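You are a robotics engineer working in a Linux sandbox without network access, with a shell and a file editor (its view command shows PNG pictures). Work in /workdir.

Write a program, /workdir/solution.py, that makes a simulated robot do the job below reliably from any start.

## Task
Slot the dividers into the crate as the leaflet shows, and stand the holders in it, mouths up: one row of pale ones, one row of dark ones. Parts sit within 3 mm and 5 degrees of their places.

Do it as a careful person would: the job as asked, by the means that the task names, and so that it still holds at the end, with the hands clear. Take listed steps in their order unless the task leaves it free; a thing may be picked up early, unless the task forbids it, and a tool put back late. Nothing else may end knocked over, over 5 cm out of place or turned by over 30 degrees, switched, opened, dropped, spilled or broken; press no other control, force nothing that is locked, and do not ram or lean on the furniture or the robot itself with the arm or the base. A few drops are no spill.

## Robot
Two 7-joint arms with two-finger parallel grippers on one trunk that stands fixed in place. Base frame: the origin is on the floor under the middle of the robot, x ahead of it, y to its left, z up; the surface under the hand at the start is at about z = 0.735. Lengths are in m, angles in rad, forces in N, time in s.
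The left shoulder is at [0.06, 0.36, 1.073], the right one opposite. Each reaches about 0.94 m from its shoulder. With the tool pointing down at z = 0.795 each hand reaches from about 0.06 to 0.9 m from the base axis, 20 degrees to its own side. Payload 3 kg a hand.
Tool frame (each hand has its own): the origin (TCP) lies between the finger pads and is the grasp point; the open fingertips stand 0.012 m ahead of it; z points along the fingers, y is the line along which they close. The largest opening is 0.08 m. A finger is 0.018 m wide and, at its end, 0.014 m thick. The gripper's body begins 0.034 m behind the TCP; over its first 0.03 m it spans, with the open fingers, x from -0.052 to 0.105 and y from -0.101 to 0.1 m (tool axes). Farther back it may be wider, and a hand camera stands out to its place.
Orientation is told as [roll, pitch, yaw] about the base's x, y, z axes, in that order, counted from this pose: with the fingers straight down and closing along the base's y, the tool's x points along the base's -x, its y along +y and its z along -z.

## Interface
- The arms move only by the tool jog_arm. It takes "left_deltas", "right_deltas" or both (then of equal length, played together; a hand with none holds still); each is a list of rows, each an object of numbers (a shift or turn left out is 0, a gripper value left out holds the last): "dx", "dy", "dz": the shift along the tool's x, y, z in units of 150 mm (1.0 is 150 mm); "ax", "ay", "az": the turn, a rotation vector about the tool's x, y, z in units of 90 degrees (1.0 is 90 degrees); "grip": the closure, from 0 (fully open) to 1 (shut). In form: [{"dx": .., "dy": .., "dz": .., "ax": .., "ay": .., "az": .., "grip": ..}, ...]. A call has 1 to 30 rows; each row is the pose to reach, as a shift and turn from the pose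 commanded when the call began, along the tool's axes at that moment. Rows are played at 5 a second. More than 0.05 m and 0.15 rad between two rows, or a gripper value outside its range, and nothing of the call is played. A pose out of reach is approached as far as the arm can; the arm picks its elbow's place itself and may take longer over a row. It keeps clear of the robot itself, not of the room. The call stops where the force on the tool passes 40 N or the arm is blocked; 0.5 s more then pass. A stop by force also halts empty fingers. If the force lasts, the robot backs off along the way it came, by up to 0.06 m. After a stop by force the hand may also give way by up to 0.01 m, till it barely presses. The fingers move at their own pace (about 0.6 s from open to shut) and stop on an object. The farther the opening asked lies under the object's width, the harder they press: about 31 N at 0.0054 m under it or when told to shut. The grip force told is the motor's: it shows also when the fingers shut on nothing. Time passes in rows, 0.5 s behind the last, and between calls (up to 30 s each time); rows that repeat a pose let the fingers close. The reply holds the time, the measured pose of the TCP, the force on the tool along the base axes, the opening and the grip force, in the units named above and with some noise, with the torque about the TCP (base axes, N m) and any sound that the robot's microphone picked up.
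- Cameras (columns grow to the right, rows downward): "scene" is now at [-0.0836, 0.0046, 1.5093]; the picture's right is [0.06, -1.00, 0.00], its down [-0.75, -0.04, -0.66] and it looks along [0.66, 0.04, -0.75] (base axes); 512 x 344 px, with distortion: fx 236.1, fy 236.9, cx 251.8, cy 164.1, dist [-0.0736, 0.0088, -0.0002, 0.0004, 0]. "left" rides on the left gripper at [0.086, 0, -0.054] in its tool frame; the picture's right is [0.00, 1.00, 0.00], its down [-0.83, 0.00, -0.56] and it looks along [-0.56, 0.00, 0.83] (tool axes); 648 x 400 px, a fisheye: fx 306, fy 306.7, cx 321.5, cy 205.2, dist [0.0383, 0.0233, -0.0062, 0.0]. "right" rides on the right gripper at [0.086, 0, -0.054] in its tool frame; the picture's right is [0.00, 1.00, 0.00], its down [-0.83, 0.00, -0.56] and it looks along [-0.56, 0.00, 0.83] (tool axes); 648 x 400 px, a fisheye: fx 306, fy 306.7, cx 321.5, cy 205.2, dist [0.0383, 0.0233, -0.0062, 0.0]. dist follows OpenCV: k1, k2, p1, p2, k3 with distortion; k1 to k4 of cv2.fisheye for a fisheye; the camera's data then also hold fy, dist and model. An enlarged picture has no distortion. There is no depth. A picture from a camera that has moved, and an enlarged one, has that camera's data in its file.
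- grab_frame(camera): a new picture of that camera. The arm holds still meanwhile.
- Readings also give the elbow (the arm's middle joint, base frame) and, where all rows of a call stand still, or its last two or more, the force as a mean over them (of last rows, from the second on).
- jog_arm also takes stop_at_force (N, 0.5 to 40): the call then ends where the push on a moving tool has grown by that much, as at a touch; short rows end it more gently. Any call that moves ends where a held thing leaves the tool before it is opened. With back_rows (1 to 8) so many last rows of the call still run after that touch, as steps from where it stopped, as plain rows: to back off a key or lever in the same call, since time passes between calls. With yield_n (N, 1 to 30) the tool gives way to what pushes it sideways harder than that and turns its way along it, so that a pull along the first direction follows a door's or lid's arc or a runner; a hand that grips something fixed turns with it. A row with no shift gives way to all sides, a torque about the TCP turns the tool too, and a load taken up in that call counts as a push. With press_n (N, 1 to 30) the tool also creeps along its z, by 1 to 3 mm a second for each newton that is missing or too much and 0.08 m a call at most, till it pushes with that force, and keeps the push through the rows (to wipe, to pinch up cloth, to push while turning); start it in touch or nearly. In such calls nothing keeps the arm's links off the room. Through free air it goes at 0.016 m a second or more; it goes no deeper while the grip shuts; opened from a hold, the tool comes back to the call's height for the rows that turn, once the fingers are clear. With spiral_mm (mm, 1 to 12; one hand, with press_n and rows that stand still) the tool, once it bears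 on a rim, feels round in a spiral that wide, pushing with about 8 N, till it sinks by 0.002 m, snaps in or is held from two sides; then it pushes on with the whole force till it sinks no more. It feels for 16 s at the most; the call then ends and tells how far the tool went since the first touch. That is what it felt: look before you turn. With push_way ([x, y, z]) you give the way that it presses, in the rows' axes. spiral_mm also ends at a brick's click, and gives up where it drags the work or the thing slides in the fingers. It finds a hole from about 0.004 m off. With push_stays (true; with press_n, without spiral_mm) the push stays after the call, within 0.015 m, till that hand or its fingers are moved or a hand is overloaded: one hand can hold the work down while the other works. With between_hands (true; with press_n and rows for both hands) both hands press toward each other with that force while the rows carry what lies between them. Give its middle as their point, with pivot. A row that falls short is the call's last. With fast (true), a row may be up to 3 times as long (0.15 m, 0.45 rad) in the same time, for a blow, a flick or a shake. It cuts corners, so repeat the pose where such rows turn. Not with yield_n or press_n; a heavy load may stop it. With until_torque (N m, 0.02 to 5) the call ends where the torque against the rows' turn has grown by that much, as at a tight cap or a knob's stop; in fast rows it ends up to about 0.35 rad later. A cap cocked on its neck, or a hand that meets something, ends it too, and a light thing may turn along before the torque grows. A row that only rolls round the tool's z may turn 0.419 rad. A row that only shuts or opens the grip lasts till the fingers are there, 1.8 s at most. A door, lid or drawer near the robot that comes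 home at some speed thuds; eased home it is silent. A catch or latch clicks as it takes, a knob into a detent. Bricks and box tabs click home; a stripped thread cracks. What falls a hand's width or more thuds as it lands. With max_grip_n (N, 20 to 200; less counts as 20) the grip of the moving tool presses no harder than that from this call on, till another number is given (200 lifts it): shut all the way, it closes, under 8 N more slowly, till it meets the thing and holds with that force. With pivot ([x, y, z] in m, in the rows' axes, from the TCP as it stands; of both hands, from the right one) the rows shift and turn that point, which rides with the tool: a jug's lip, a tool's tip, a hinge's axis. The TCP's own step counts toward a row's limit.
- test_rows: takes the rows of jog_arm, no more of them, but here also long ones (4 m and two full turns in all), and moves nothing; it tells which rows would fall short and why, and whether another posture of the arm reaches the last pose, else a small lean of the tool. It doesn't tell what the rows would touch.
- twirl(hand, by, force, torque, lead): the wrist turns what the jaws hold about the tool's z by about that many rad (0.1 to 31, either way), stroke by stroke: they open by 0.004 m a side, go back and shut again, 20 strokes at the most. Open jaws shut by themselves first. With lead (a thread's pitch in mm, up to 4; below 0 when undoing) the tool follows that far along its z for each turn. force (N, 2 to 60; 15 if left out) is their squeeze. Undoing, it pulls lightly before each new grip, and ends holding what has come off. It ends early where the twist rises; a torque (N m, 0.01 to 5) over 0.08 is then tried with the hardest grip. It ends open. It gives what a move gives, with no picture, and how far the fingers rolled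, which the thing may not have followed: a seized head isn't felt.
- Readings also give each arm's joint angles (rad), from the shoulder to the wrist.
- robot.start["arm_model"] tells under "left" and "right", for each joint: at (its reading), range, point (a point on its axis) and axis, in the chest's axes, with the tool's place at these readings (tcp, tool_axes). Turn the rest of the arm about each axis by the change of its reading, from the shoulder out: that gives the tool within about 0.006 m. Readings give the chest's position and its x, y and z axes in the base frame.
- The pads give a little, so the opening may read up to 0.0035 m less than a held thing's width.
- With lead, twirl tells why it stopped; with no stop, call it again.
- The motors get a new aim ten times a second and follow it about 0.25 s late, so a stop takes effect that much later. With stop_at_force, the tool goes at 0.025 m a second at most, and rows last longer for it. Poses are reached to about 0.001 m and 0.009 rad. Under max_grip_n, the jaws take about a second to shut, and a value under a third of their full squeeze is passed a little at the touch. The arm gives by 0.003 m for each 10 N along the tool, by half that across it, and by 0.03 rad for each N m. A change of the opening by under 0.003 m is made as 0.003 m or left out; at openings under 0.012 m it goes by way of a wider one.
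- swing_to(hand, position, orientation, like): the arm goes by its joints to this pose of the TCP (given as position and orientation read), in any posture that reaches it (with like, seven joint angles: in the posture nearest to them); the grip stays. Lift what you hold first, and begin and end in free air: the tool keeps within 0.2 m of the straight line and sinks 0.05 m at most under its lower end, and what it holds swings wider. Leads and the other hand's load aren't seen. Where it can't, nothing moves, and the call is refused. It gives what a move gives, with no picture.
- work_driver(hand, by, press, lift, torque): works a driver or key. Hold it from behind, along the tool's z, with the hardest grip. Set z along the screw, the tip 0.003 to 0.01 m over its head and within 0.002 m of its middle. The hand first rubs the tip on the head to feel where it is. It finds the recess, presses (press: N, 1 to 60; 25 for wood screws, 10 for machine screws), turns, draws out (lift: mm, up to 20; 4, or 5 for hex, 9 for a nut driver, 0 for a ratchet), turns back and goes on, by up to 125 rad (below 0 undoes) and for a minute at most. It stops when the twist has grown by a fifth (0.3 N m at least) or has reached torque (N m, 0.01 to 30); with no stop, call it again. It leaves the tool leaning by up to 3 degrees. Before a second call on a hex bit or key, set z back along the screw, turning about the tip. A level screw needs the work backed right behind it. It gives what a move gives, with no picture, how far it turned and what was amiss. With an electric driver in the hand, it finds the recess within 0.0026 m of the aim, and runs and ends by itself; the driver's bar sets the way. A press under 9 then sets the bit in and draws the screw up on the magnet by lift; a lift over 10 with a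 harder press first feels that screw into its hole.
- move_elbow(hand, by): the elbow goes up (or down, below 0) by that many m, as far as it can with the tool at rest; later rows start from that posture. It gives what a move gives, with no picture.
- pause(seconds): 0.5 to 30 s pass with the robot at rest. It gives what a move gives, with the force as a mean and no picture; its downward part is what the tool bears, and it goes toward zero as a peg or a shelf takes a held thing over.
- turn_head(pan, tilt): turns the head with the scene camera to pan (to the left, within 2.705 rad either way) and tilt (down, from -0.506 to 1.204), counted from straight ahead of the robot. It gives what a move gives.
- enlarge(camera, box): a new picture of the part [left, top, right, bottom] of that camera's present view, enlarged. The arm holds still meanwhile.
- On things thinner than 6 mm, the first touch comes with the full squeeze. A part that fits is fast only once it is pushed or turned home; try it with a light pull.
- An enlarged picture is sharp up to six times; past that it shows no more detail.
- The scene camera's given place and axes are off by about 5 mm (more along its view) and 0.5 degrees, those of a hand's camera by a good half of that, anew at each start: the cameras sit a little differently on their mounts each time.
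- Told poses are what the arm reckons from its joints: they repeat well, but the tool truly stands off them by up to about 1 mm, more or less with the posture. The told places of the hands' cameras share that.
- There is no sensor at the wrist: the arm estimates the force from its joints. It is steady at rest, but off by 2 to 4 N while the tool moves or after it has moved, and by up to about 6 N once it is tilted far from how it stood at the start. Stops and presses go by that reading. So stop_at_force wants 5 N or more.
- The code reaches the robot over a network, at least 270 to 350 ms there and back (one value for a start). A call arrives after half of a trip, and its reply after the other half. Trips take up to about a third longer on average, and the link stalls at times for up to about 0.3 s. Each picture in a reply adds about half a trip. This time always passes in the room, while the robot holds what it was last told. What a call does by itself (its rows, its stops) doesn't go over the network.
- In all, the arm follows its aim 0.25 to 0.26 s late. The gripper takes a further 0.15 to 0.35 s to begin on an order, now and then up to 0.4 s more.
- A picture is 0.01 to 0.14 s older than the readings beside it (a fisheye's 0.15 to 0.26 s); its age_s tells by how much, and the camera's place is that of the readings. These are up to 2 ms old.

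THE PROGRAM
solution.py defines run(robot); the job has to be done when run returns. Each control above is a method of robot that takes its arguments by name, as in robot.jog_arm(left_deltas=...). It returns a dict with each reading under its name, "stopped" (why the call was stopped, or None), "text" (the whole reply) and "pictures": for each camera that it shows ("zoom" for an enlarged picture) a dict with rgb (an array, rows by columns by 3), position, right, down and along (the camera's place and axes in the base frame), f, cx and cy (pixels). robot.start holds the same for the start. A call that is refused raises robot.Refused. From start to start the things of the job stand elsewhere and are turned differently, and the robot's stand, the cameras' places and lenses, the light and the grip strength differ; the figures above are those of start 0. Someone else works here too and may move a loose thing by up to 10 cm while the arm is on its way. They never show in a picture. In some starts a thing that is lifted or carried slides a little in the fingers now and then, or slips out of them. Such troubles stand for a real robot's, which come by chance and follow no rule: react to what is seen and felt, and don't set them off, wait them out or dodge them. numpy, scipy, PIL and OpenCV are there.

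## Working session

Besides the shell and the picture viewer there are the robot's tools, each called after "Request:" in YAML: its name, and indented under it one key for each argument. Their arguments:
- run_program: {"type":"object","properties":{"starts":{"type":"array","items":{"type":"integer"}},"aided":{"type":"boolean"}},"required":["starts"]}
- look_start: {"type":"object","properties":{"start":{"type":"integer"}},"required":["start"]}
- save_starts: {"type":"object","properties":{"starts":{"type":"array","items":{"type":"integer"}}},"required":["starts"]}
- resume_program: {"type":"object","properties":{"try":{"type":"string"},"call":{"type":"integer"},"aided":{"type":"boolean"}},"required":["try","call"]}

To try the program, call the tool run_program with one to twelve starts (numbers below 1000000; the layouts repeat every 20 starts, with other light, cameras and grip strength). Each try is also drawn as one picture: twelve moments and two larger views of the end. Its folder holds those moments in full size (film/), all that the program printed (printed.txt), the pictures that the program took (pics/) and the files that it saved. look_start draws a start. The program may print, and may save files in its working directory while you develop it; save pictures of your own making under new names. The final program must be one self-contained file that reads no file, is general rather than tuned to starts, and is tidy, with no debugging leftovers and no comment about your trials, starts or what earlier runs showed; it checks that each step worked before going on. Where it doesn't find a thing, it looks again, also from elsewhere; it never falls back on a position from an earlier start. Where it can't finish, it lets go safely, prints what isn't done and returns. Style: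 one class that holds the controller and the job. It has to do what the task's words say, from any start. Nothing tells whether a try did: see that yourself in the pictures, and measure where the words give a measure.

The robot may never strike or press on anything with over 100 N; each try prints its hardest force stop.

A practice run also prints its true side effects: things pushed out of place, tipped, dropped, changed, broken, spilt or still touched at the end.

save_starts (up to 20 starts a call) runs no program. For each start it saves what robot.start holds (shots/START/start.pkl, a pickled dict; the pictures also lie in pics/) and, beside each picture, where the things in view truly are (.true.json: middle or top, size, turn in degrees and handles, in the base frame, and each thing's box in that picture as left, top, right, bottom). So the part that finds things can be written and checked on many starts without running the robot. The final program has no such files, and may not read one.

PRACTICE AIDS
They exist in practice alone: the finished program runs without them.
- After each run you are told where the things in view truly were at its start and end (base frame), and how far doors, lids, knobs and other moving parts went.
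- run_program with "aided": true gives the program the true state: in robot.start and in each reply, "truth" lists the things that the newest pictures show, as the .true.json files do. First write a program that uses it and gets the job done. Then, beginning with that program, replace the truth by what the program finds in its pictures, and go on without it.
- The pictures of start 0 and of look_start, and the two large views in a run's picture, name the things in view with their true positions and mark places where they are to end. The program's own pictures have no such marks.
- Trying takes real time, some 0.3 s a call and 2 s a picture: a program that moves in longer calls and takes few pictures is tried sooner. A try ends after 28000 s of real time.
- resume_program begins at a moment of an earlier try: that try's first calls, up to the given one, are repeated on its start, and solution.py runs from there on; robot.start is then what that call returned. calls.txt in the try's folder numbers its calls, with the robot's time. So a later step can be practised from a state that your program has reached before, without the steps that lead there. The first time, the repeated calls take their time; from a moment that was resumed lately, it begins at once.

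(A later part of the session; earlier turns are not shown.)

```bash
cd /workdir && sed -n 1,480p src/c_job.py
```

```text
# ------------------------------------------------------------------------ controller and job

HANDS = ("left", "right")
SIDE = {"left": 1, "right": -1}
OTHER = {"left": "right", "right": "left"}
HOLDERS = ("pale", "dark")
COUNTS = {"long": 1, "short": 3, "pale": 4, "dark": 4}        # in the leaflet's order
WORK_AREA = ((0.20, 0.95), (-0.70, 0.75))
SAFE_HEIGHT = HOLDER_H + 0.02                                 # over the crate's floor
SAFE_LEVEL = TABLE + CRATE_FLOOR + SAFE_HEIGHT                # what is carried stays over this
FLAT = (0.01, 0.01, 0, 0, 0, 0.1)                             # leeways of a thing's pose
NEARLY_FLAT = (0.01, 0.01, 0.0005, 0.002, 0.002, 0.1)
FREE = (0.01, 0.01, 0.01, 0.1, 0.1, 0.1)
IN_FINGERS = (0.002, 0.0005, 0.002, 0.015, 0.02, 0.01)
GOOD_FIT = 0.5
SKEWS = (0, -0.25, 0.25, -0.5, 0.5, -0.75, 0.75)
UNFIT = 20                                                    # a cost that rules a plan out


def symmetries(kind):
    """The turns that leave a part as it was."""
    count = 4 if kind in HOLDERS else 2
    return [turned(0, 0, 2 * np.pi * k / count) for k in range(count)]


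def make_grip(pose, width, spare=0.016, cost=0.0, skew=0.0):
    """A way to hold a part: the tool's pose in the part's frame and the width between the pads.
    The open hand may come in rolled by `skew`; the part then turns to the pads as they shut."""
    return Record(pose=pose, way_in=pose @ turned(skew, 0, 0), width=width, cost=cost, skew=skew, taker=None,
                  opening=round(min(width + spare + 0.024 * abs(skew), MAX_OPENING), 3))


def lying(kind):
    """The pose of a part that lies on the floor round the origin, its length along x."""
    if kind in HOLDERS:
        return frame((-HOLDER_H / 2, 0, FOOT), turn((0, np.pi / 2 - TAPER, 0)))
    return frame((0, BOARD_H / 2, BOARD_T / 2), turn((np.pi / 2, 0, 0)))


@lru_cache(None)
def pinches(kind, skews=(0,)):
    """Grips from above that fit into the crate: on a holder's wall, on a divider's top edge."""
    if kind in HOLDERS:
        z = HOLDER_H - 0.017
        wall = frame((0, HOLDER_WALL / 2 - half_width(z), z), turn((TAPER, 0, 0)))
        return [make_grip(wall @ turned(0, 0, yaw) @ frame(axes=TOOL_DOWN), HOLDER_WALL, 0.017)
                for yaw in (0, np.pi)]
    offsets = (0, -0.04, -0.11, -0.135) if kind == "long" else (-0.02, -0.045, -0.056)
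    return [make_grip(frame((x, 0, BOARD_H - 0.009), TOOL_DOWN), BOARD_T, cost=1.5 * k + 8 * abs(skew), skew=skew)
            for (k, x), skew in product(enumerate(offsets), skews)]


@lru_cache(None)
def holder_grips():
    """Grips for moving a holder outside the crate: across it at many angles, or on a wall."""
    grips = []
    for angle, z, depth, yaw in product(np.radians((0, 25, 35, 45, 55, 65, 90, 115, 135)),
                                        (0.03, 0.06, 0.088), (0.028, 0.012), (0, np.pi)):
        back = turn((0, angle, 0))[:, 2]
        spot = z * UP + back * ((MODELS["pale"].hull[0] @ back).max() - z * back[2] - depth)
        if abs(spot[0]) < half_width(spot[2]) - 0.008 and 0.012 < spot[2] < 0.106:
            axes = turn((0, angle, 0)) @ turn((0, 0, yaw)) @ TOOL_DOWN
            grips.append(make_grip(frame(spot, axes), 2 * half_width(spot[2]), cost=0.028 / depth))
    return grips + pinches("pale")


@lru_cache(None)
def passing_grips(kind):
    """Grips on a fallen divider, across its width or on its bottom edge, each with a pinch by
    which the other hand can take it over."""
    grips = []
    for k, x in enumerate((0.045, 0.08, 0.11, 0.14) if kind == "long" else (0.06, 0.04, 0.02, 0.07)):
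        for side, bite, roll, pitch in product((-1, 1), (0.012, 0.0065, 0.0045, 0.0033),
                                               (0, -0.06, 0.06, -0.2, 0.2, -0.33, 0.33), (0, -0.3)):
            axes = np.c_[(1, 0, 0), (0, 0, side), (0, -side, 0)]
            tip = frame((x, side * (BOARD_T / 2 - bite - abs(roll) * BOARD_H / 2 + 0.008 * abs(pitch)),
                         BOARD_H / 2), axes)
            grips.append(make_grip(tip @ turned(roll, pitch, 0) @ upright(0, 0, -FINGERTIP), BOARD_H, 0.009,
                                   0.4 * k + 0.015 / bite + 8 * abs(roll) + 3 * abs(pitch)))
        grips += [make_grip(frame((x, 0, 0.009)), BOARD_T, cost=0.4 * k + 2 + 8 * abs(skew), skew=skew)
                  for skew in SKEWS]
    for grip in grips:
        giver = np.vstack([carry(grip.pose @ upright(0, 0, -back), hand_solids(grip.opening))
                           for back in (0, 0.07)])
        grip.taker = next((pinch for pinch in pinches(kind) if distances(
            carry(pinch.pose, hand_skin(pinch.opening)), giver).min() > 0.01), None)
    return [grip for grip in grips if grip.taker]


def rescue_grips(kind):
    return holder_grips() if kind in HOLDERS else passing_grips(kind)


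class CrateJob:
    """Drives the robot through the job and keeps track of where the things are.

    A part is "loose", "held", "placed" or "lost". A loose part that doesn't stand upright on
    the table or in its rack is astray.
    """

    def __init__(self, robot):
        self.robot = robot
        self.readings = dict(robot.start)
        self.aim = {hand: self.tool(hand) for hand in HANDS}
        self.errors = {camera: np.zeros(6) for camera in (*HANDS, "scene")}
        self.head = told_pose(robot.start["pictures"]["scene"])
        self.mount = {hand: inverse(self.tool(hand)) @ told_pose(robot.start["pictures"][hand])
                      for hand in HANDS}
        self.held = {hand: None for hand in HANDS}
        self.crate = None
        self.fixtures, self.parts, self.spots = [], [], []
        self.lane = NO_SOLIDS                                 # room that has been cleared for a hand

    # ---- moving

    def tool(self, hand):
        axes = Rotation.from_euler("xyz", self.readings[hand + "_orientation"]).as_matrix()
        return frame(self.readings[hand + "_position"], axes @ TOOL_DOWN)

    def opening(self, hand):
        return round(self.readings[hand + "_opening"], 4)

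    def shoulder(self, hand):
        return np.add(self.readings["chest position"], self.robot.start["arm_model"][hand]["point"][0])

    def wrist_middle(self, hand, position):
        """The tool's yaw at this position when the last joint is in the middle of its range."""
        x, y, _ = position - self.shoulder(hand)
        return np.arctan2(y, x) + SIDE[hand] * np.mean(self.robot.start["arm_model"][hand]["range"][6])

    def yaw_and_tilt(self, hand, pose):
        """Splits a tool pose into a yaw in the wrist's range and a tilt about a level axis."""
        _, _, z, w = Rotation.from_matrix(pose[:3, :3] @ TOOL_DOWN).as_quat()
        centre = self.wrist_middle(hand, pose[:3, 3])
        yaw = centre + wrap(2 * np.arctan2(z, w) - centre)
        return yaw, Rotation.from_matrix(turn((0, 0, -yaw)) @ pose[:3, :3] @ TOOL_DOWN).as_rotvec()

    def strain(self, hand, pose):
        """How awkward a tool pose is for the arm; over 1 it is taken as out of reach."""
        yaw, tilt = self.yaw_and_tilt(hand, pose)
        twisted = abs(yaw - self.wrist_middle(hand, pose[:3, 3]))
        span = np.linalg.norm((pose[:3, 3] - 0.21 * pose[:3, 2] - self.shoulder(hand)) * (1, 1, 0.9))
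        return max((twisted / 2.55) ** 4, (span / 0.785) ** 12, (0.22 / span) ** 4,
                   (np.linalg.norm(tilt) / 1.25) ** 2)

    def line(self, hand, start, goal, step=0.04, turn_step=0.13, ease=True):
        """Tool poses along a straight line, one for each row."""
        (yaw_a, tilt_a), (yaw_b, tilt_b) = (self.yaw_and_tilt(hand, p) for p in (start, goal))
        angle = abs(yaw_b - yaw_a) + np.linalg.norm(tilt_b - tilt_a)
        rows = max(np.linalg.norm(goal[:3, 3] - start[:3, 3]) / step, angle / turn_step)
        paces = np.ones(int(rows) + 1)
        if ease:
            paces = np.r_[0.33, 0.67, paces[1:], 0.67, 0.33]
        return [frame(start[:3, 3] + s * (goal[:3, 3] - start[:3, 3]),
                      turn((0, 0, yaw_a + s * (yaw_b - yaw_a)))
                      @ turn(tilt_a + s * (tilt_b - tilt_a)) @ TOOL_DOWN)
                for s in np.cumsum(paces) / paces.sum()]

    def row(self, hand, pose, opening=None):
        values = untwist(inverse(self.aim[hand]) @ pose) / np.repeat((0.15, np.pi / 2), 3)
        row = dict(zip(("dx", "dy", "dz", "ax", "ay", "az"), values.tolist()))
        return row if opening is None else dict(row, grip=1 - opening / MAX_OPENING)

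    def play(self, hand, poses, opening=None, **options):
        """Plays tool poses as rows. Returns whether the arm got to the last one."""
        while poses:
            angles = [np.linalg.norm(untwist(inverse(self.aim[hand]) @ p)[3:]) for p in poses[:30]]
            count = next((k for k, angle in enumerate(angles) if angle > 2.9), len(angles))
            rows = [self.row(hand, pose, opening) for pose in poses[:count]]
            goal, poses = poses[count - 1], poses[count:]
            reply = self.robot.jog_arm(**{hand + "_deltas": rows}, **options)
            self.readings.update(reply)
            miss = untwist(inverse(goal) @ self.tool(hand))
            if reply["stopped"] or np.linalg.norm(miss[:3]) > 0.005 or np.linalg.norm(miss[3:]) > 0.04:
                self.aim[hand] = self.tool(hand)
                return False
            self.aim[hand] = goal
        return True

    def move(self, hand, goal, step=0.04, **options):
        return self.play(hand, self.line(hand, self.aim[hand], goal, step), **options)

    def rise(self, hand, by, step=0.03):
        return self.move(hand, upright(0, 0, by) @ self.aim[hand], step)

    def back_off(self, hand, by):
        return self.move(hand, self.aim[hand] @ upright(0, 0, -by), 0.02)

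    def set_opening(self, hand, opening):
        self.play(hand, [self.aim[hand]] * 3, opening)

    def in_reach(self, hand, stops):
        """Asks the robot whether the hand can go from where it is through these poses."""
        stops = [self.aim[hand], *stops]
        poses = [pose for a, b in zip(stops, stops[1:]) for pose in self.line(hand, a, b, 0.3, 0.8, False)]
        try:
            reply = self.robot.test_rows(**{hand + "_deltas": [self.row(hand, p) for p in poses[:30]]})
        except self.robot.Refused:
            return False
        return "fall short" not in reply["text"]

    def things(self, without=()):
        """Everything known to stand on the table."""
        return [thing for thing in (self.crate, *self.fixtures, *self.parts)
                if thing and thing.state in ("loose", "placed")
                and not any(thing is other for other in without)]

    def clearance(self, points, poses, without=()):
        """How near points that ride on the tool come to the table and the things on it."""
        obstacles = np.vstack([hulls(self.things(without)), [TABLE_TOP]])
        return distances(np.vstack([carry(pose, points) for pose in poses]), obstacles).min()

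    def outline(self, hand):
        """Points all over the hand and its load, in the tool frame."""
        load = self.held[hand]
        points = hand_skin(round(self.opening(hand), 2))
        return np.vstack([points, carry(load.grasp, skin(load.model.hull, 0.012))]) if load else points

    def cross(self, hand, goal, opening=None):
        """Goes up, across and down to a pose in free air, round or over the leaflet."""
        start, points = self.aim[hand], self.outline(hand)
        hang = max(-(points @ pose[2, :3]).min() for pose in (start, *self.line(hand, start, goal)))
        lowest = max(SAFE_LEVEL + hang, min(start[2, 3], goal[2, 3]))
        routes = []
        for level, back in ((lowest, 0), (lowest, 0.08), (lowest, 0.16), (lowest + 0.06, 0),
                            (max(lowest, TABLE + LEAFLET_H + hang + 0.03), 0)):
            stops = [upright(0, 0, max(0, level - p[2, 3])) @ p for p in (start, goal)]
            if back:
                stops[1:1] = [upright(-back if p[0, 3] > 0.4 + back else 0, 0, 0) @ p for p in stops]
            across = [pose for a, b in zip(stops, stops[1:]) for pose in self.line(hand, a, b, 0.03)]
            routes.append((self.clearance(points, across), [start, *stops, goal]))
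            if routes[-1][0] > 0.015:
                break
        stops = max(routes, key=lambda route: route[0])[1]
        poses = [pose for a, b in zip(stops, stops[1:]) if not np.allclose(a, b, atol=1e-4)
                 for pose in self.line(hand, a, b)]
        return self.play(hand, poses + [goal], opening)

    def travel(self, hand, goal, opening=None):
        self.stand_by(OTHER[hand], goal[:3, 3])
        return self.cross(hand, goal, opening)

    def rest(self, hand, pose):
        """Takes an idle hand to a pose high over the table, and its elbow back up if it has sunk."""
        if not np.allclose(self.aim[hand], pose, atol=0.02):
            self.cross(hand, pose)
            if self.readings[hand + "_elbow"][2] < self.shoulder(hand)[2] + 0.29:
                self.readings.update(self.robot.move_elbow(hand=hand, by=0.2))

    def park(self, *hands):
        """Takes hands to the sides, out of the head camera's way."""
        for hand in hands:
            self.rest(hand, upright(0.44, 0.50 * SIDE[hand], 1.12, -0.3 * SIDE[hand]) @ frame(axes=TOOL_DOWN))

    def stand_by(self, hand, spot):
        """Takes a hand to its own side of the crate and of a spot, with its camera on the crate."""
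        side, (x, y, _) = SIDE[hand], self.crate.pose[:3, 3] if self.crate else spot
        if side * spot[1] + 0.28 > side * y + 0.43:
            return self.park(hand)
        here = min(x, 0.52), y + side * 0.43
        self.rest(hand, upright(*here, 1.09, np.arctan2(y - here[1], x - here[0]))
                  @ turned(0, -0.35, 0) @ frame(axes=TOOL_DOWN))

    # ---- taking pictures

    def view_of(self, camera, picture):
        view = make_view(camera, picture, self.errors[camera])
        solids = []
        for hand in HANDS:
            if hand == camera:
                view.tool, view.opening = view.told @ inverse(self.mount[hand]), self.opening(hand)
                gripper = carry(view.tool, hand_solids(view.opening))
                solids += [gripper[0], *gripper[4:]]
            else:
                tool, elbow = self.tool(hand), np.array(self.readings[hand + "_elbow"])
                solids += [*carry(tool, hand_solids(self.opening(hand))),
                           beam(self.shoulder(hand), elbow, 0.065),
                           beam(elbow, carry(tool, (0, 0, -0.21)), 0.06)]
        view.hands = np.array(solids)
        return view

    def look(self, camera):
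        return self.view_of(camera, self.robot.grab_frame(camera=camera)["pictures"][camera])

    def zoom(self, camera, point, width):
        """An enlarged picture that shows about this width round a point."""
        lens = self.robot.start["pictures"][camera]
        told = self.head if camera == "scene" else self.tool(camera) @ self.mount[camera]
        rows, columns, _ = lens["rgb"].shape
        size = np.full(2, min(lens["f"] * width / np.linalg.norm(point - told[:3, 3]), rows))
        if camera == "scene":
            size[1] *= rows / columns
        centre = project(Record(lens=lens, told=told, error=self.errors[camera]), point)
        corner = np.clip(centre - size / 2, 0, (columns, rows) - size)
        box = [int(value) for value in (*corner, *(corner + size))]
        return self.view_of(camera, self.robot.enlarge(camera=camera, box=box)["pictures"]["zoom"])

    def zoom_on(self, thing, camera="scene"):
        return self.zoom(camera, carry(thing.pose, middle(thing.model)), 0.46)

    def look_around(self):
        """Pictures of the whole work area, from the head and from the parked hands."""
        self.park(*HANDS)
        return ([self.zoom("scene", (x, y, TABLE + 0.08), 0.64)
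                 for x, y in product((0.4, 0.7), (-0.43, 0.02, 0.47))] + [self.look(hand) for hand in HANDS])

    def study(self, hand, centre, yaws):
        """Pictures of a spot on the table, taken by a hand from several sides."""
        views = []
        for yaw in yaws:
            poses = [upright(centre[0] - back, centre[1], TABLE + 0.27, yaw) @ frame((-0.04, 0, 0), TOOL_DOWN)
                     for back in np.arange(0, 0.3, 0.03)]
            for pose in poses:
                if self.strain(hand, pose) < 1 and self.clearance(self.outline(hand), [pose]) > 0.03:
                    self.travel(hand, pose, MAX_OPENING)
                    views.append(self.look(hand))
                    break
        return views

    def study_spot(self, centre):
        """Pictures of a spot from the nearer hand and from the head."""
        hand = "left" if centre[1] > 0 else "right"
        yaw = self.wrist_middle(hand, np.array([*centre[:2], TABLE]))
        views = self.study(hand, centre, yaw + SIDE[hand] * np.array([-2.0, 0, 2.0]))
        self.park(*HANDS)
        return views + [self.zoom("scene", (*centre[:2], TABLE + 0.05), 0.64)]

    # ---- finding and measuring things

    @staticmethod
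    def new_thing(kind, pose):
        return Record(kind=kind, model=MODELS[kind], pose=pose, state="loose", astray=False,
                      score=0.0, place=None, grip=None, grasp=None, failures=[])

    def stands_free(self, thing, pose):
        """Whether a thing at this pose would keep out of the other things."""
        points = skin(thing.model.hull, 0.006)
        inner = points + np.clip(middle(thing.model) - points, -0.003, 0.003)
        return distances(carry(pose, inner), self.hiding(thing)).min() > -0.001

    def hiding(self, thing):
        """The solids that may hide a thing: all other things, the held ones included."""
        return hulls(self.things([thing]) + [load for load in self.held.values()
                                             if load and load is not thing])

    def colour_of(self, views, holder):
        ring = np.array([(s * (MOUTH - 0.003), t, HOLDER_H - RIM_SAG + 0.001) for s in (-1, 1)
                         for t in np.linspace(-0.012, 0.012, 7)])
        rim = carry(holder.pose, np.vstack([ring, ring[:, [1, 0, 2]]]))
        return "pale" if tone(views, rim, self.hiding(holder)).mean() > 105 else "dark"

    def standing(self, views, kind, region, yaws=None, count=8, step=0.0015):
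        """Fitted guesses at where things of this kind stand upright in a region, the best first."""
        model = MODELS[kind]
        z = TABLE + RACK_FLOOR * (kind in ("long", "short"))
        if yaws is None:
            yaws = np.arange(0, 90, 3) if kind in HOLDERS else np.arange(0, 180, 1.5)
        found = []
        for _, x, y, yaw in search(views, model.points[model.top] + z * UP, model.ways[model.top],
                                   region, np.radians(yaws), count, step):
            thing = self.new_thing(kind, upright(x, y, z, yaw))
            if self.stands_free(thing, thing.pose):
                fit = fit_pose(views, model, thing.pose, self.hiding(thing), FLAT, (8, 5, 3, 2, 2))
                thing.pose, thing.score = fit.pose, fit.score
                found.append((fit, thing))
        most = max((fit.count for fit, _ in found), default=0)
        if kind in ("long", "short"):                         # the crate's walls look like dividers
            found = [(fit, thing) for fit, thing in found
                     if distances(carry(thing.pose, model.points), hulls([self.crate])).min() > 0.008]
        return [thing for fit, thing in sorted(found, key=lambda pair: -evidence(pair[0]))
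                if fit.count > 0.3 * most and self.stands_free(thing, thing.pose)]

    def calibrate(self, views, things, reaches):
        """Finds the cameras' mounting errors from pictures of the same things and of the pads.

        The arms stand a little off their told poses, so each of their pictures has its own shift.
        """
        starts = [thing.pose for thing in things]
        hiding = [self.hiding(thing) for thing in things]
        pads = [(Record(**{**vars(view), "hands": NO_SOLIDS}), PADS[side],
                 view.tool @ upright(0, side * view.opening / 2, 0), NO_SOLIDS)
                for view in views if view.camera in HANDS for side in PADS]

        def scenes(values):
            errors, moves, shifts = np.split(values.reshape(-1, 3), (6, 6 + len(things)))
            for error, value in zip(self.errors.values(), errors.reshape(3, 6)):
                error[:] = value
            for thing, start, (x, y, yaw) in zip(things, starts, moves):
                thing.pose = start @ upright(x, y, 0, yaw)
            return pads + [(view, thing.model, frame(shift * (view.camera in HANDS)) @ thing.pose, solids)
                           for thing, solids in zip(things, hiding) for view, shift in zip(views, shifts)]

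        spread = [*(3 * [0.003] + 3 * [0.005]) * 2, *3 * [0.006], *3 * [0.009],
                  *(0.01, 0.01, 0.05) * len(things), *3 * len(views) * [0.0006]]
        start = np.r_[np.concatenate(list(self.errors.values())), np.zeros(len(spread) - 18)]
        scenes(fit_edges(scenes, spread, reaches, start)[0])
        self.trace("pads", [round(float(agreement(pads[k:k + 2])[0]), 2) for k in range(0, len(pads), 2)])

    def place_head(self, views):
        """Finds roughly how far the head's camera is off, from where it shows the measured crate."""
        model, pose = self.crate.model, self.crate.pose
        poses = np.array([frame(shift) @ pose for shift in product(np.linspace(-0.033, 0.033, 23), repeat=3)])
        scores = np.zeros(len(poses))
        for view in views:
            seen = in_sight(view, carry(pose, model.points), carry(pose, model.solids))
            if seen.sum() > 10:
                scores += seen.sum() * scan(view, model, poses, seen, 2)
        fit = max((fit_pose(views, model, poses[k], NO_SOLIDS, (0.01, 0.01, 0.01, 0, 0, 0))
                   for k in np.argsort(-scores)[:6]), key=evidence)
        self.errors["scene"][:3] += (pose - fit.pose)[:3, 3] @ self.head[:3, :3]
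        self.trace("head", fit, self.errors["scene"])

    def find_crate(self, views, region):
        """Looks for the crate in a region. Its y axis is made to point away from the robot."""
        known, self.crate = self.crate, None
        found = self.standing(views, "crate", region, np.arange(-180, 0, 2), 3, 0.002)
        self.trace("crate", found[:2])
        self.crate = found[0] if found and found[0].score > 0.3 else known
        return self.crate is not known

    def get_bearings(self):
        """Finds the crate, the leaflet and the parts, and calibrates the cameras on them."""
        views, centre = self.look_around(), ((0.33, 0.85), (-0.3, 0.35))
        self.fixtures = self.standing([self.look("scene")], "leaflet", ((0.6, 1.15), (-0.4, 0.4)),
                                      np.arange(-130, -50, 1.5), 10, 0.004)[:1]
        head = [view for view in views if view.camera == "scene"]
        if not (self.find_crate(head, centre) or self.find_crate(self.study_spot((0.5, 0.0)), centre)):
            return False
        close = [view for hand in HANDS for view in self.study(
            hand, self.crate.pose[:3, 3],
            heading(self.crate.pose) + np.pi / 2 - SIDE[hand] * np.array([-0.2, 1.25, 2.7]))]
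        self.find_crate(close, centre)
        self.calibrate(close, [self.crate], (14, 12, 10, 8, 6, 4, 3, 2))
        views = self.look_around()
        self.place_head([view for view in views if view.camera == "scene"])
        self.calibrate(views + close, [self.crate], (6, 5, 4, 3, 2, 2))
        self.trace("calibrated", self.errors, self.crate, self.fixtures)
        for kind, count in (("pale", 24), ("long", 8), ("short", 30)):
            for thing in self.standing(views, kind, WORK_AREA, count=count):
                thing.kind = self.colour_of(views, thing) if kind in HOLDERS else kind
                wanted = sum(part.kind == thing.kind for part in self.parts) < COUNTS[thing.kind]
                if wanted and thing.score > 0.45 and self.stands_free(thing, thing.pose):
                    self.parts.append(thing)
        self.calibrate(views + close, [self.crate, *self.parts], (5, 4, 3, 2, 2))
        self.trace("calibrated", self.errors, self.crate, self.parts)
        self.fixtures += [self.new_thing(part.kind + " rack", part.pose) for part in self.parts
                          if part.kind not in HOLDERS]
        xs, ys, _ = np.transpose([thing.pose[:3, 3] for thing in (self.crate, *self.parts)])
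        self.spots = np.array(list(product(np.arange(xs.min(), xs[0] + 0.12, 0.02),
                                           np.arange(ys.min(), ys.max() + 0.01, 0.02), [TABLE + 0.015])))
        for kind, count in COUNTS.items():
            for _ in range(count - sum(part.kind == kind for part in self.parts)):
                self.parts.append(self.new_thing(kind, self.crate.pose))
                self.parts[-1].state = "lost"
        return True

    def update_crate(self, views):
        """Measures the crate again, searching for it if it was moved. Returns success."""
        crate, model = self.crate, self.crate.model
        placed = [part for part in self.parts if part.state == "placed"]
        dividers = [part for part in placed if part.kind not in HOLDERS]
        for part in dividers:
            model = joined(model, part.model, part.place)

        def refine(pose):
            for part in placed:
                part.pose = pose @ inverse(crate.pose) @ part.pose
            crate.pose = pose
            others = self.things([crate, *dividers]) + [load for load in self.held.values() if load]
            return fit_pose(views, model, pose, hulls(others), NEARLY_FLAT, (8, 5, 3, 2, 2))

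        before = crate.pose
        fit = refine(before)
        if fit.score < 0.6:
            x, y, _ = before[:3, 3]
            rim = crate.model.top
            for _, x, y, yaw in search(views, crate.model.points[rim] + TABLE * UP, crate.model.ways[rim],
                                       ((x - 0.13, x + 0.13), (y - 0.13, y + 0.13)),
                                       heading(before) + np.radians(np.arange(-40, 40, 2)), 6, 0.002):
                fit = max(fit, refine(upright(x, y, TABLE, yaw)), key=lambda f: f.score)
```

```bash
cd /workdir && sed -n 481,800p src/c_job.py
```

```text
        self.trace("crate", crate, fit.score, untwist(inverse(before) @ fit.pose))
        found = fit.score > GOOD_FIT
        refine(upright(*fit.pose[:2, 3], TABLE, heading(fit.pose)) if found else before)
        return found

    def update(self, part, views):
        """Measures a loose part again where it was last seen. Returns whether it is there."""
        others = self.hiding(part)
        starts = [part.pose]
        if part.kind not in HOLDERS:
            starts.append(max((part.pose @ upright(x, 0, 0) for x in np.arange(-0.04, 0.04, 0.002)),
                              key=lambda pose: agreement([(v, part.model, pose, others) for v in views])[0]))
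        fit = max((fit_pose(views, part.model, pose, others, FREE if part.astray else NEARLY_FLAT,
                            (8, 5, 3, 2, 2), frame(middle(part.model))) for pose in starts), key=evidence)
        self.trace("update", part, fit.score, untwist(inverse(part.pose) @ fit.pose))
        if fit.score > GOOD_FIT:
            part.pose = fit.pose if part.astray else upright(*fit.pose[:2, 3], part.pose[2, 3], heading(fit.pose))
        return fit.score > GOOD_FIT

    def find_standing(self, part, views, centre, span):
        """Looks for a lost part that stands upright near a point. Returns success."""
        for guess in self.standing(views, part.kind, [(at - span, at + span) for at in centre[:2]]):
            same = part.kind not in HOLDERS or self.colour_of(views, guess) == part.kind
            if guess.score > 0.55 and same:
                part.pose, part.state, part.astray = guess.pose, "loose", False
                self.trace("standing", guess)
                return True
        return False

    def find_fallen(self, part, views, centre):
        """Looks for a lost part in any orientation near a point. Returns success."""
        model, others, pivot = part.model, self.hiding(part), frame(middle(part.model))

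        def best(poses, reaches):
            fits = [fit_pose(views, model, pose, others, FREE, reaches, pivot) for pose in poses]
            self.trace("fits", " ".join(f"{fit.score:.2f}" for fit in fits))
            return sorted((fit for fit in fits if self.stands_free(part, fit.pose)),
                          key=lambda fit: -fit.score * fit.count / (fit.count + 60))

        flips = [pivot @ turned(*vector) @ inverse(pivot) for vector in ((0, 0, 0), (np.pi, 0, 0))]
        fits = best(search_space(views, model, centre, self.things(), 24), (10, 8, 6, 4, 3))
        fits = best([fit.pose @ flip for fit in fits[:4] for flip in flips], (8, 6, 4, 3, 2, 2))
        if not fits or fits[0].score < GOOD_FIT:
            return False
        part.pose, part.state, part.astray = fits[0].pose, "loose", True
        self.trace("fallen", part, fits[0])
        return True

    def find_lost(self):
        """Checks all loose things, then searches for the lost ones, from near to far."""
        views = self.look_around()
        self.update_crate(views)
        for part in self.parts:
            if part.state == "loose" and not self.update(part, views):
                part.state = "lost"
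        lost = [part for part in self.parts if part.state == "lost"]
        lost = [part for part in lost if not self.find_standing(part, views, part.pose[:3, 3], 0.2)]
        for part in lost:
            last = carry(part.pose, middle(part.model))[:2]
            areas = sorted(product((0.42, 0.7), (-0.45, -0.15, 0.15, 0.45)),
                           key=lambda area: np.linalg.norm(area - last))
            for centre in (last, *areas):
                views = self.study_spot(centre)
                if self.find_standing(part, views, centre, 0.17) or self.find_fallen(part, views, centre):
                    self.settle(part, views)
                    break
            else:
                return False
        return True

    def measure_load(self, hand, own):
        """Measures how the part lies in the fingers, where it can slide and swivel between the
        pads. The hand's own picture shows that poorly, so the other cameras look on from aside.
        Returns how far the part's corners have moved there since it was last measured."""
        load, tool = self.held[hand], own.tool
        others, clasp = hulls(self.things()), inverse(load.grip.pose)
        load.pose = tool @ load.grasp
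        views = [own, *(self.zoom_on(load, camera) for camera in (OTHER[hand], "scene"))]
        for view in views[1:]:
            fit = fit_pose([view], self.crate.model, self.crate.pose, self.hiding(self.crate),
                           (0.0015, 0.0015, 0.0015, 0, 0, 0))
            view.told = self.crate.pose @ inverse(fit.pose) @ view.told
        self.trace("views", hand, views)

        def refine(grasp):
            return fit_pose(views, load.model, tool @ grasp, others, IN_FINGERS, (5, 4, 3, 2, 2), inverse(grasp))

        def slide(grasp):
            return untwist(grasp @ load.grip.pose) * (1, 0, 1, 0, 1, 0)

        before = slide(load.grasp)
        grasps = np.array([twist(before + (x, 0, z, 0, pitch, 0)) @ clasp for x, z, pitch in product(
            np.linspace(-0.012, 0.012, 13), np.linspace(-0.008, 0.016, 13), np.linspace(-0.4, 0.4, 33))])
        scores = np.zeros(len(grasps))
        for view in views:
            seen = in_sight(view, carry(load.pose, load.model.points),
                            np.vstack([carry(load.pose, load.model.solids), others]))
            if seen.sum() > 10:
                scores += seen.sum() * scan(view, load.model, tool @ grasps, seen, 1.5)
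        fit = refine(twist(before) @ clasp)
        other = max((refine(grasps[k]) for k in np.argsort(-scores)[:5]), key=lambda f: f.score)
        self.trace("  fits", fit.score, other.score, untwist(inverse(tool) @ other.pose @ load.grip.pose))
        if other.score > fit.score + 0.04:
            fit = other
        if fit.score > GOOD_FIT:
            load.grasp = inverse(tool) @ fit.pose
        load.pose = tool @ load.grasp
        self.trace("load", load, fit.score, untwist(load.grasp @ load.grip.pose))
        corners = carry(clasp, load.model.hull[0])
        return np.abs(carry(twist(slide(load.grasp)), corners) - carry(twist(before), corners)).max()

    # ---- planning

    def free_places(self, kind):
        """The empty places for this kind in the crate's frame, from left to right."""
        if kind == "long":
            places = [upright(0, 0, CRATE_FLOOR)]
        elif kind == "short":
            places = [upright(k * PITCH, 0, CRATE_FLOOR, np.pi / 2) for k in (-1, 0, 1)]
        else:
            row = PITCH / 2 if kind == "pale" else -PITCH / 2
            places = [upright(k * PITCH, row, CRATE_FLOOR) for k in (-1.5, -0.5, 0.5, 1.5)]
        taken = [part.place for part in self.parts if part.state == "placed"]
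        return [place for place in places if not any(np.allclose(place, t) for t in taken)]

    @staticmethod
    def approach(tool):
        """Tool poses that sample the ways to and from a working pose."""
        return ([tool @ upright(0, 0, -back) for back in (0, 0.03, 0.06, 0.10)]
                + [upright(0, 0, up) @ tool for up in (0.04, 0.14)])

    def cost(self, hand, tool, opening, without):
        """The cost of gripping or letting go at a tool pose."""
        poses = self.approach(tool)
        strain = max(self.strain(hand, poses[k]) for k in (0, 3, -1))
        if strain > 1:
            return 5 * UNFIT + strain
        room = self.clearance(hand_skin(opening), poses[:1], without)
        if room >= 0.003:
            room = min(room, self.clearance(hand_skin(opening), poses[1:], without))
        return strain + (UNFIT - 100 * room + 1 if room < 0.003 else 200 * max(0, 0.012 - room))

    def effort(self, hand, part, tool):
        """A cost that favours the nearer hand, and shuns what has failed on this part before."""
        failed = sum(h == hand and np.allclose(pose, tool, atol=0.02) for h, pose in part.failures)
        return 2 * np.linalg.norm(tool[:3, 3] - self.shoulder(hand)) + 5 * failed

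    def pickups(self, part, pose, grips, without):
        """All fit ways to take a part at this pose with one of these grips, the cheapest first."""
        plans = []
        for grip, symmetry in product(grips, symmetries(part.kind)):
            tool = pose @ symmetry @ grip.way_in
            for hand in HANDS if tool[2, 2] < -0.3 else ():
                cost = grip.cost + self.cost(hand, tool, grip.opening, [part, *without])
                cost += self.effort(hand, part, tool)
                if cost < UNFIT:
                    plans.append(Record(cost=cost, hand=hand, part=part, grip=grip, symmetry=symmetry,
                                        tools=[tool], goal=None))
        return sorted(plans, key=lambda plan: plan.cost)

    def best_place(self, hand, part, grip, grasp, without=()):
        """(cost, place, the same place turned to suit the hand) for a part that a hand holds."""
        places = self.free_places(part.kind)[::SIDE[hand]]
        strays = hulls([p for p in self.things([part, *without]) if p.astray])
        options = []
        for (k, place), symmetry in product(enumerate(places), symmetries(part.kind)):
            pose = self.crate.pose @ place @ symmetry
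            body = np.vstack([carry(upright(0, 0, z) @ pose, skin(part.model.hull, 0.01)) for z in (0, 0.06)])
            cost = self.cost(hand, pose @ inverse(grasp), grip.opening, [part, *without]) + 3 * k
            options.append((cost + UNFIT * (distances(body, strays).min() < 0.001), place, place @ symmetry))
            if symmetry[0, 0] < 0 and k == 0 and min(option[0] for option in options) < 1:
                break
        return min(options, key=lambda option: option[0])

    def direct_plans(self, part, without=()):
        """Plans that take a part straight into the crate."""
        plans, seen = [], []
        for plan in self.pickups(part, part.pose, pinches(part.kind, SKEWS if part.astray else (0,)), without):
            if not any(hand == plan.hand and grip is plan.grip for hand, grip in seen):
                seen.append((plan.hand, plan.grip))
                cost, _, place = self.best_place(plan.hand, part, plan.grip, inverse(plan.grip.pose), without)
                plan.cost += cost
                plan.tools.append(self.crate.pose @ place @ plan.grip.pose)
                plans.append(plan)
        return [plan for plan in plans if plan.cost < UNFIT]

    def free_spots(self, part, need):
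        """A few bare spots on the table; while dividers are due, well away from their work."""
        room = np.minimum(distances(self.spots, self.hiding(part)), distances(self.spots + 0.09 * UP, self.lane))
        busy = [p for p in self.parts if p.kind not in HOLDERS and p.state != "placed"]
        away = distances(self.spots, hulls(busy + [self.crate])) if busy else 0.2
        rank = (np.minimum(room, need + 0.03) + 2 * np.minimum(away, 0.15)
                - 0.08 * np.linalg.norm(self.spots[:, :2] - (0.45, part.pose[1, 3] / 2), axis=1))
        spots = []
        for k in np.argsort(-rank):
            if room[k] > need and all(np.linalg.norm(self.spots[k] - spot) > 0.08 for spot in spots):
                spots.append(self.spots[k])
        return spots[:4]

    def best_rest(self, hand, holder, grip, grasp, without=()):
        """(cost, pose) for setting a holder on the table: upright if the grip allows, else lying."""
        options = [(5 * UNFIT, None)]
        for way, need, extra in ((np.eye(4), 0.058, 0), (lying(holder.kind), 0.075, 7)):
            rest = min((way @ symmetry for symmetry in symmetries(holder.kind)),
                       key=lambda pose: (pose @ inverse(grasp))[2, 2])
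            spots = self.free_spots(holder, need) if (rest @ inverse(grasp))[2, 2] < -0.4 else []
            for (k, (x, y, _)), yaw in product(enumerate(spots), np.radians(np.arange(0, 360, 45))):
                pose = upright(x, y, TABLE, yaw) @ rest
                cost = self.cost(hand, pose @ inverse(grasp), grip.opening, [holder, *without])
                options.append((cost + extra + 0.5 * k + pose[0, 2], pose))
        return min(options, key=lambda option: option[0])

    @staticmethod
    def meeting(hand, grip):
        """A divider's pose in mid-air at which this hand's grip and the pinch of the other hand
        both come from their own sides."""
        a, b = grip.pose[:3, 2] * (0, 1, 1), grip.taker.pose[:3, 2]
        leftward = SIDE[hand] * (b - a) / np.linalg.norm(b - a)
        upward = np.cross((1, 0, 0), leftward)
        upward *= -1 if upward @ (a + b) > 0 else 1
        axes = np.array([np.cross(leftward, upward), leftward, upward])
        return frame((0.48, 0, 1.03) - axes @ (grip.pose[:3, 3] + grip.taker.pose[:3, 3]) / 2, axes)

    def rescue_plans(self, part, without=()):
        """Plans that pass a divider to the other hand, or set a holder on a bare spot."""
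        plans = self.pickups(part, part.pose, rescue_grips(part.kind), without)[:24]
        for plan in plans:
            grip, taker = plan.grip, plan.grip.taker
            if taker:
                plan.goal = self.meeting(plan.hand, grip)
                cost = taker.cost + self.best_place(OTHER[plan.hand], part, taker, inverse(taker.pose), without)[0]
            else:
                cost, plan.goal = self.best_rest(plan.hand, part, grip, inverse(grip.pose), without)
            plan.cost += cost
            if plan.cost < UNFIT:
                plan.tools.append(plan.goal @ grip.pose)
        return [plan for plan in plans if plan.cost < UNFIT]

    def way_out(self, part, flat, way, without):
        """The least shift along `way` after which a part that lies flat can be gripped, with the
        tool's pose for that grip; None if something is in the way or the work area ends."""
        low, high = self.spots.min(0) - 0.03, self.spots.max(0) + 0.03
        tall = hulls(thing for thing in self.things([part, *without]) if "rack" not in thing.kind)
        body = carry(part.pose, skin(part.model.hull, 0.01))
        for shift in np.arange(0.03, 0.2, 0.025)[:, None] * way:
            centre = (body.mean(0) + shift)[:2]
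            if (centre < low[:2]).any() or (centre > high[:2]).any() or distances(body + shift, tall).min() < -0.006:
                return None
            plans = self.pickups(part, frame(shift) @ flat, rescue_grips(part.kind), without)
            if plans and plans[0].cost < UNFIT / 2:
                return shift + 0.012 * way, plans[0].tools[0]
        return None

    def drag_plans(self, part, without=()):
        """Plans that draw a fallen part along its length into the open, under the shut fingertips."""
        size, centre = np.ptp(part.model.hull[0], axis=0), carry(part.pose, middle(part.model))
        x, y, z = part.pose[:3, size.argmax()]
        level = upright(*centre[:2], TABLE, np.arctan2(y, x))
        body, (along, across, _) = carry(part.pose, skin(part.model.hull, 0.004)), level[:3, :3].T
        plans = []
        for way in (along, -along) if abs(z) < 0.7 else ():
            out = self.way_out(part, level @ lying(part.kind), way, without)
            for reach, offset in product((0.8, 0.4, 0) if out else (), (0, -0.016, 0.016)):
                tip = centre + reach * way * size.max() / 2 + offset * across
                tip[2] = body[np.linalg.norm((body - tip)[:, :2], axis=1) < 0.012, 2].max(initial=-1)
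                for hand, yaw, tilt in product(HANDS, np.arange(4) * np.pi / 2, (0, -0.35, 0.35)):
                    axes = level[:3, :3] @ turn((tilt, 0, 0)) @ turn((0, 0, yaw)) @ TOOL_DOWN
                    start = frame(tip, axes) @ upright(0, 0, -FINGERTIP)
                    stroke = [frame(s * out[0]) @ start for s in (0, 0.33, 0.67, 1)]
                    cost = max(self.cost(hand, tool, 0, [part, *without]) for tool in stroke)
                    cost += 20 * np.linalg.norm(out[0]) + 60 * abs(offset) + 4 * abs(tilt) + 2 * abs(reach - 0.4)
                    plans.append(Record(cost=cost + self.effort(hand, part, start), hand=hand, part=part, grip=None,
                                        tools=[start, stroke[-1], out[1]], goal=frame(out[0]) @ part.pose))
        return [plan for plan in plans if plan.cost < UNFIT]

    def clearing_plans(self, part, planners):
        """Plans that move a loose holder out of the way of a planner's work on this part."""
        holders = [p for p in self.parts if p.kind in HOLDERS and p.state == "loose" and p is not part]
        plans = next(filter(None, (planner(part, holders) for planner in planners)), None)
        if not plans:
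            return []
        options = []
        for plan in sorted(plans, key=lambda plan: plan.cost)[:12]:
            lane = np.vstack([carry(pose, hand_solids(plan.grip.opening if plan.grip else 0))
                              for tool in plan.tools for pose in self.approach(tool)])
            blocking = [p for p in holders if distances(carry(p.pose, skin(p.model.hull, 0.005)), lane).min() < 0.005]
            options.append((plan.cost + 3 * len(blocking), blocking or [p for p in holders if p.astray], lane))
        _, blocking, self.lane = min(options, key=lambda option: option[0])
        return ([plan for holder in blocking for plan in self.rescue_plans(holder)]
                or [plan for holder in blocking if holder.astray for plan in self.drag_plans(holder)])

    def plans(self, kind):
        """Lists of moves toward placing a part of this kind, from the plainest to the last resort."""
        loose = [part for part in self.parts if part.kind == kind and part.state == "loose"]
        astray, standing = ([part for part in loose if part.astray == flag] for flag in (True, False))
        direct, rescue, drag = self.direct_plans, self.rescue_plans, self.drag_plans
        for parts, planners in ((astray, (direct, rescue)), (standing, (direct,)),
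                                (astray, (drag,)), (standing, (rescue,))):
            for planner in planners:
                yield [plan for part in parts for plan in planner(part)]
            yield [plan for part in parts for plan in self.clearing_plans(part, planners)]

    def next_plan(self, kind):
        """The best next move that the arm can reach."""
        for plans in self.plans(kind):
            for plan in sorted(plans, key=lambda plan: plan.cost)[:12]:
                pick, put = plan.tools[:2]
                self.stand_by(OTHER[plan.hand], pick[:3, 3])
                stops = [self.approach(pick)[3], pick, self.approach(pick)[-1], self.approach(put)[-1], put]
                if self.in_reach(plan.hand, stops):
                    return plan
        return None

    # ---- handling parts

    def holding(self, hand):
        """Whether the part is still in the fingers; if not, it counts as lost."""
        load = self.held[hand]
        if load and abs(self.opening(hand) - load.grip.width) > 0.004 + 0.08 * load.grip.width:
            load.pose = self.tool(hand) @ load.grasp
```

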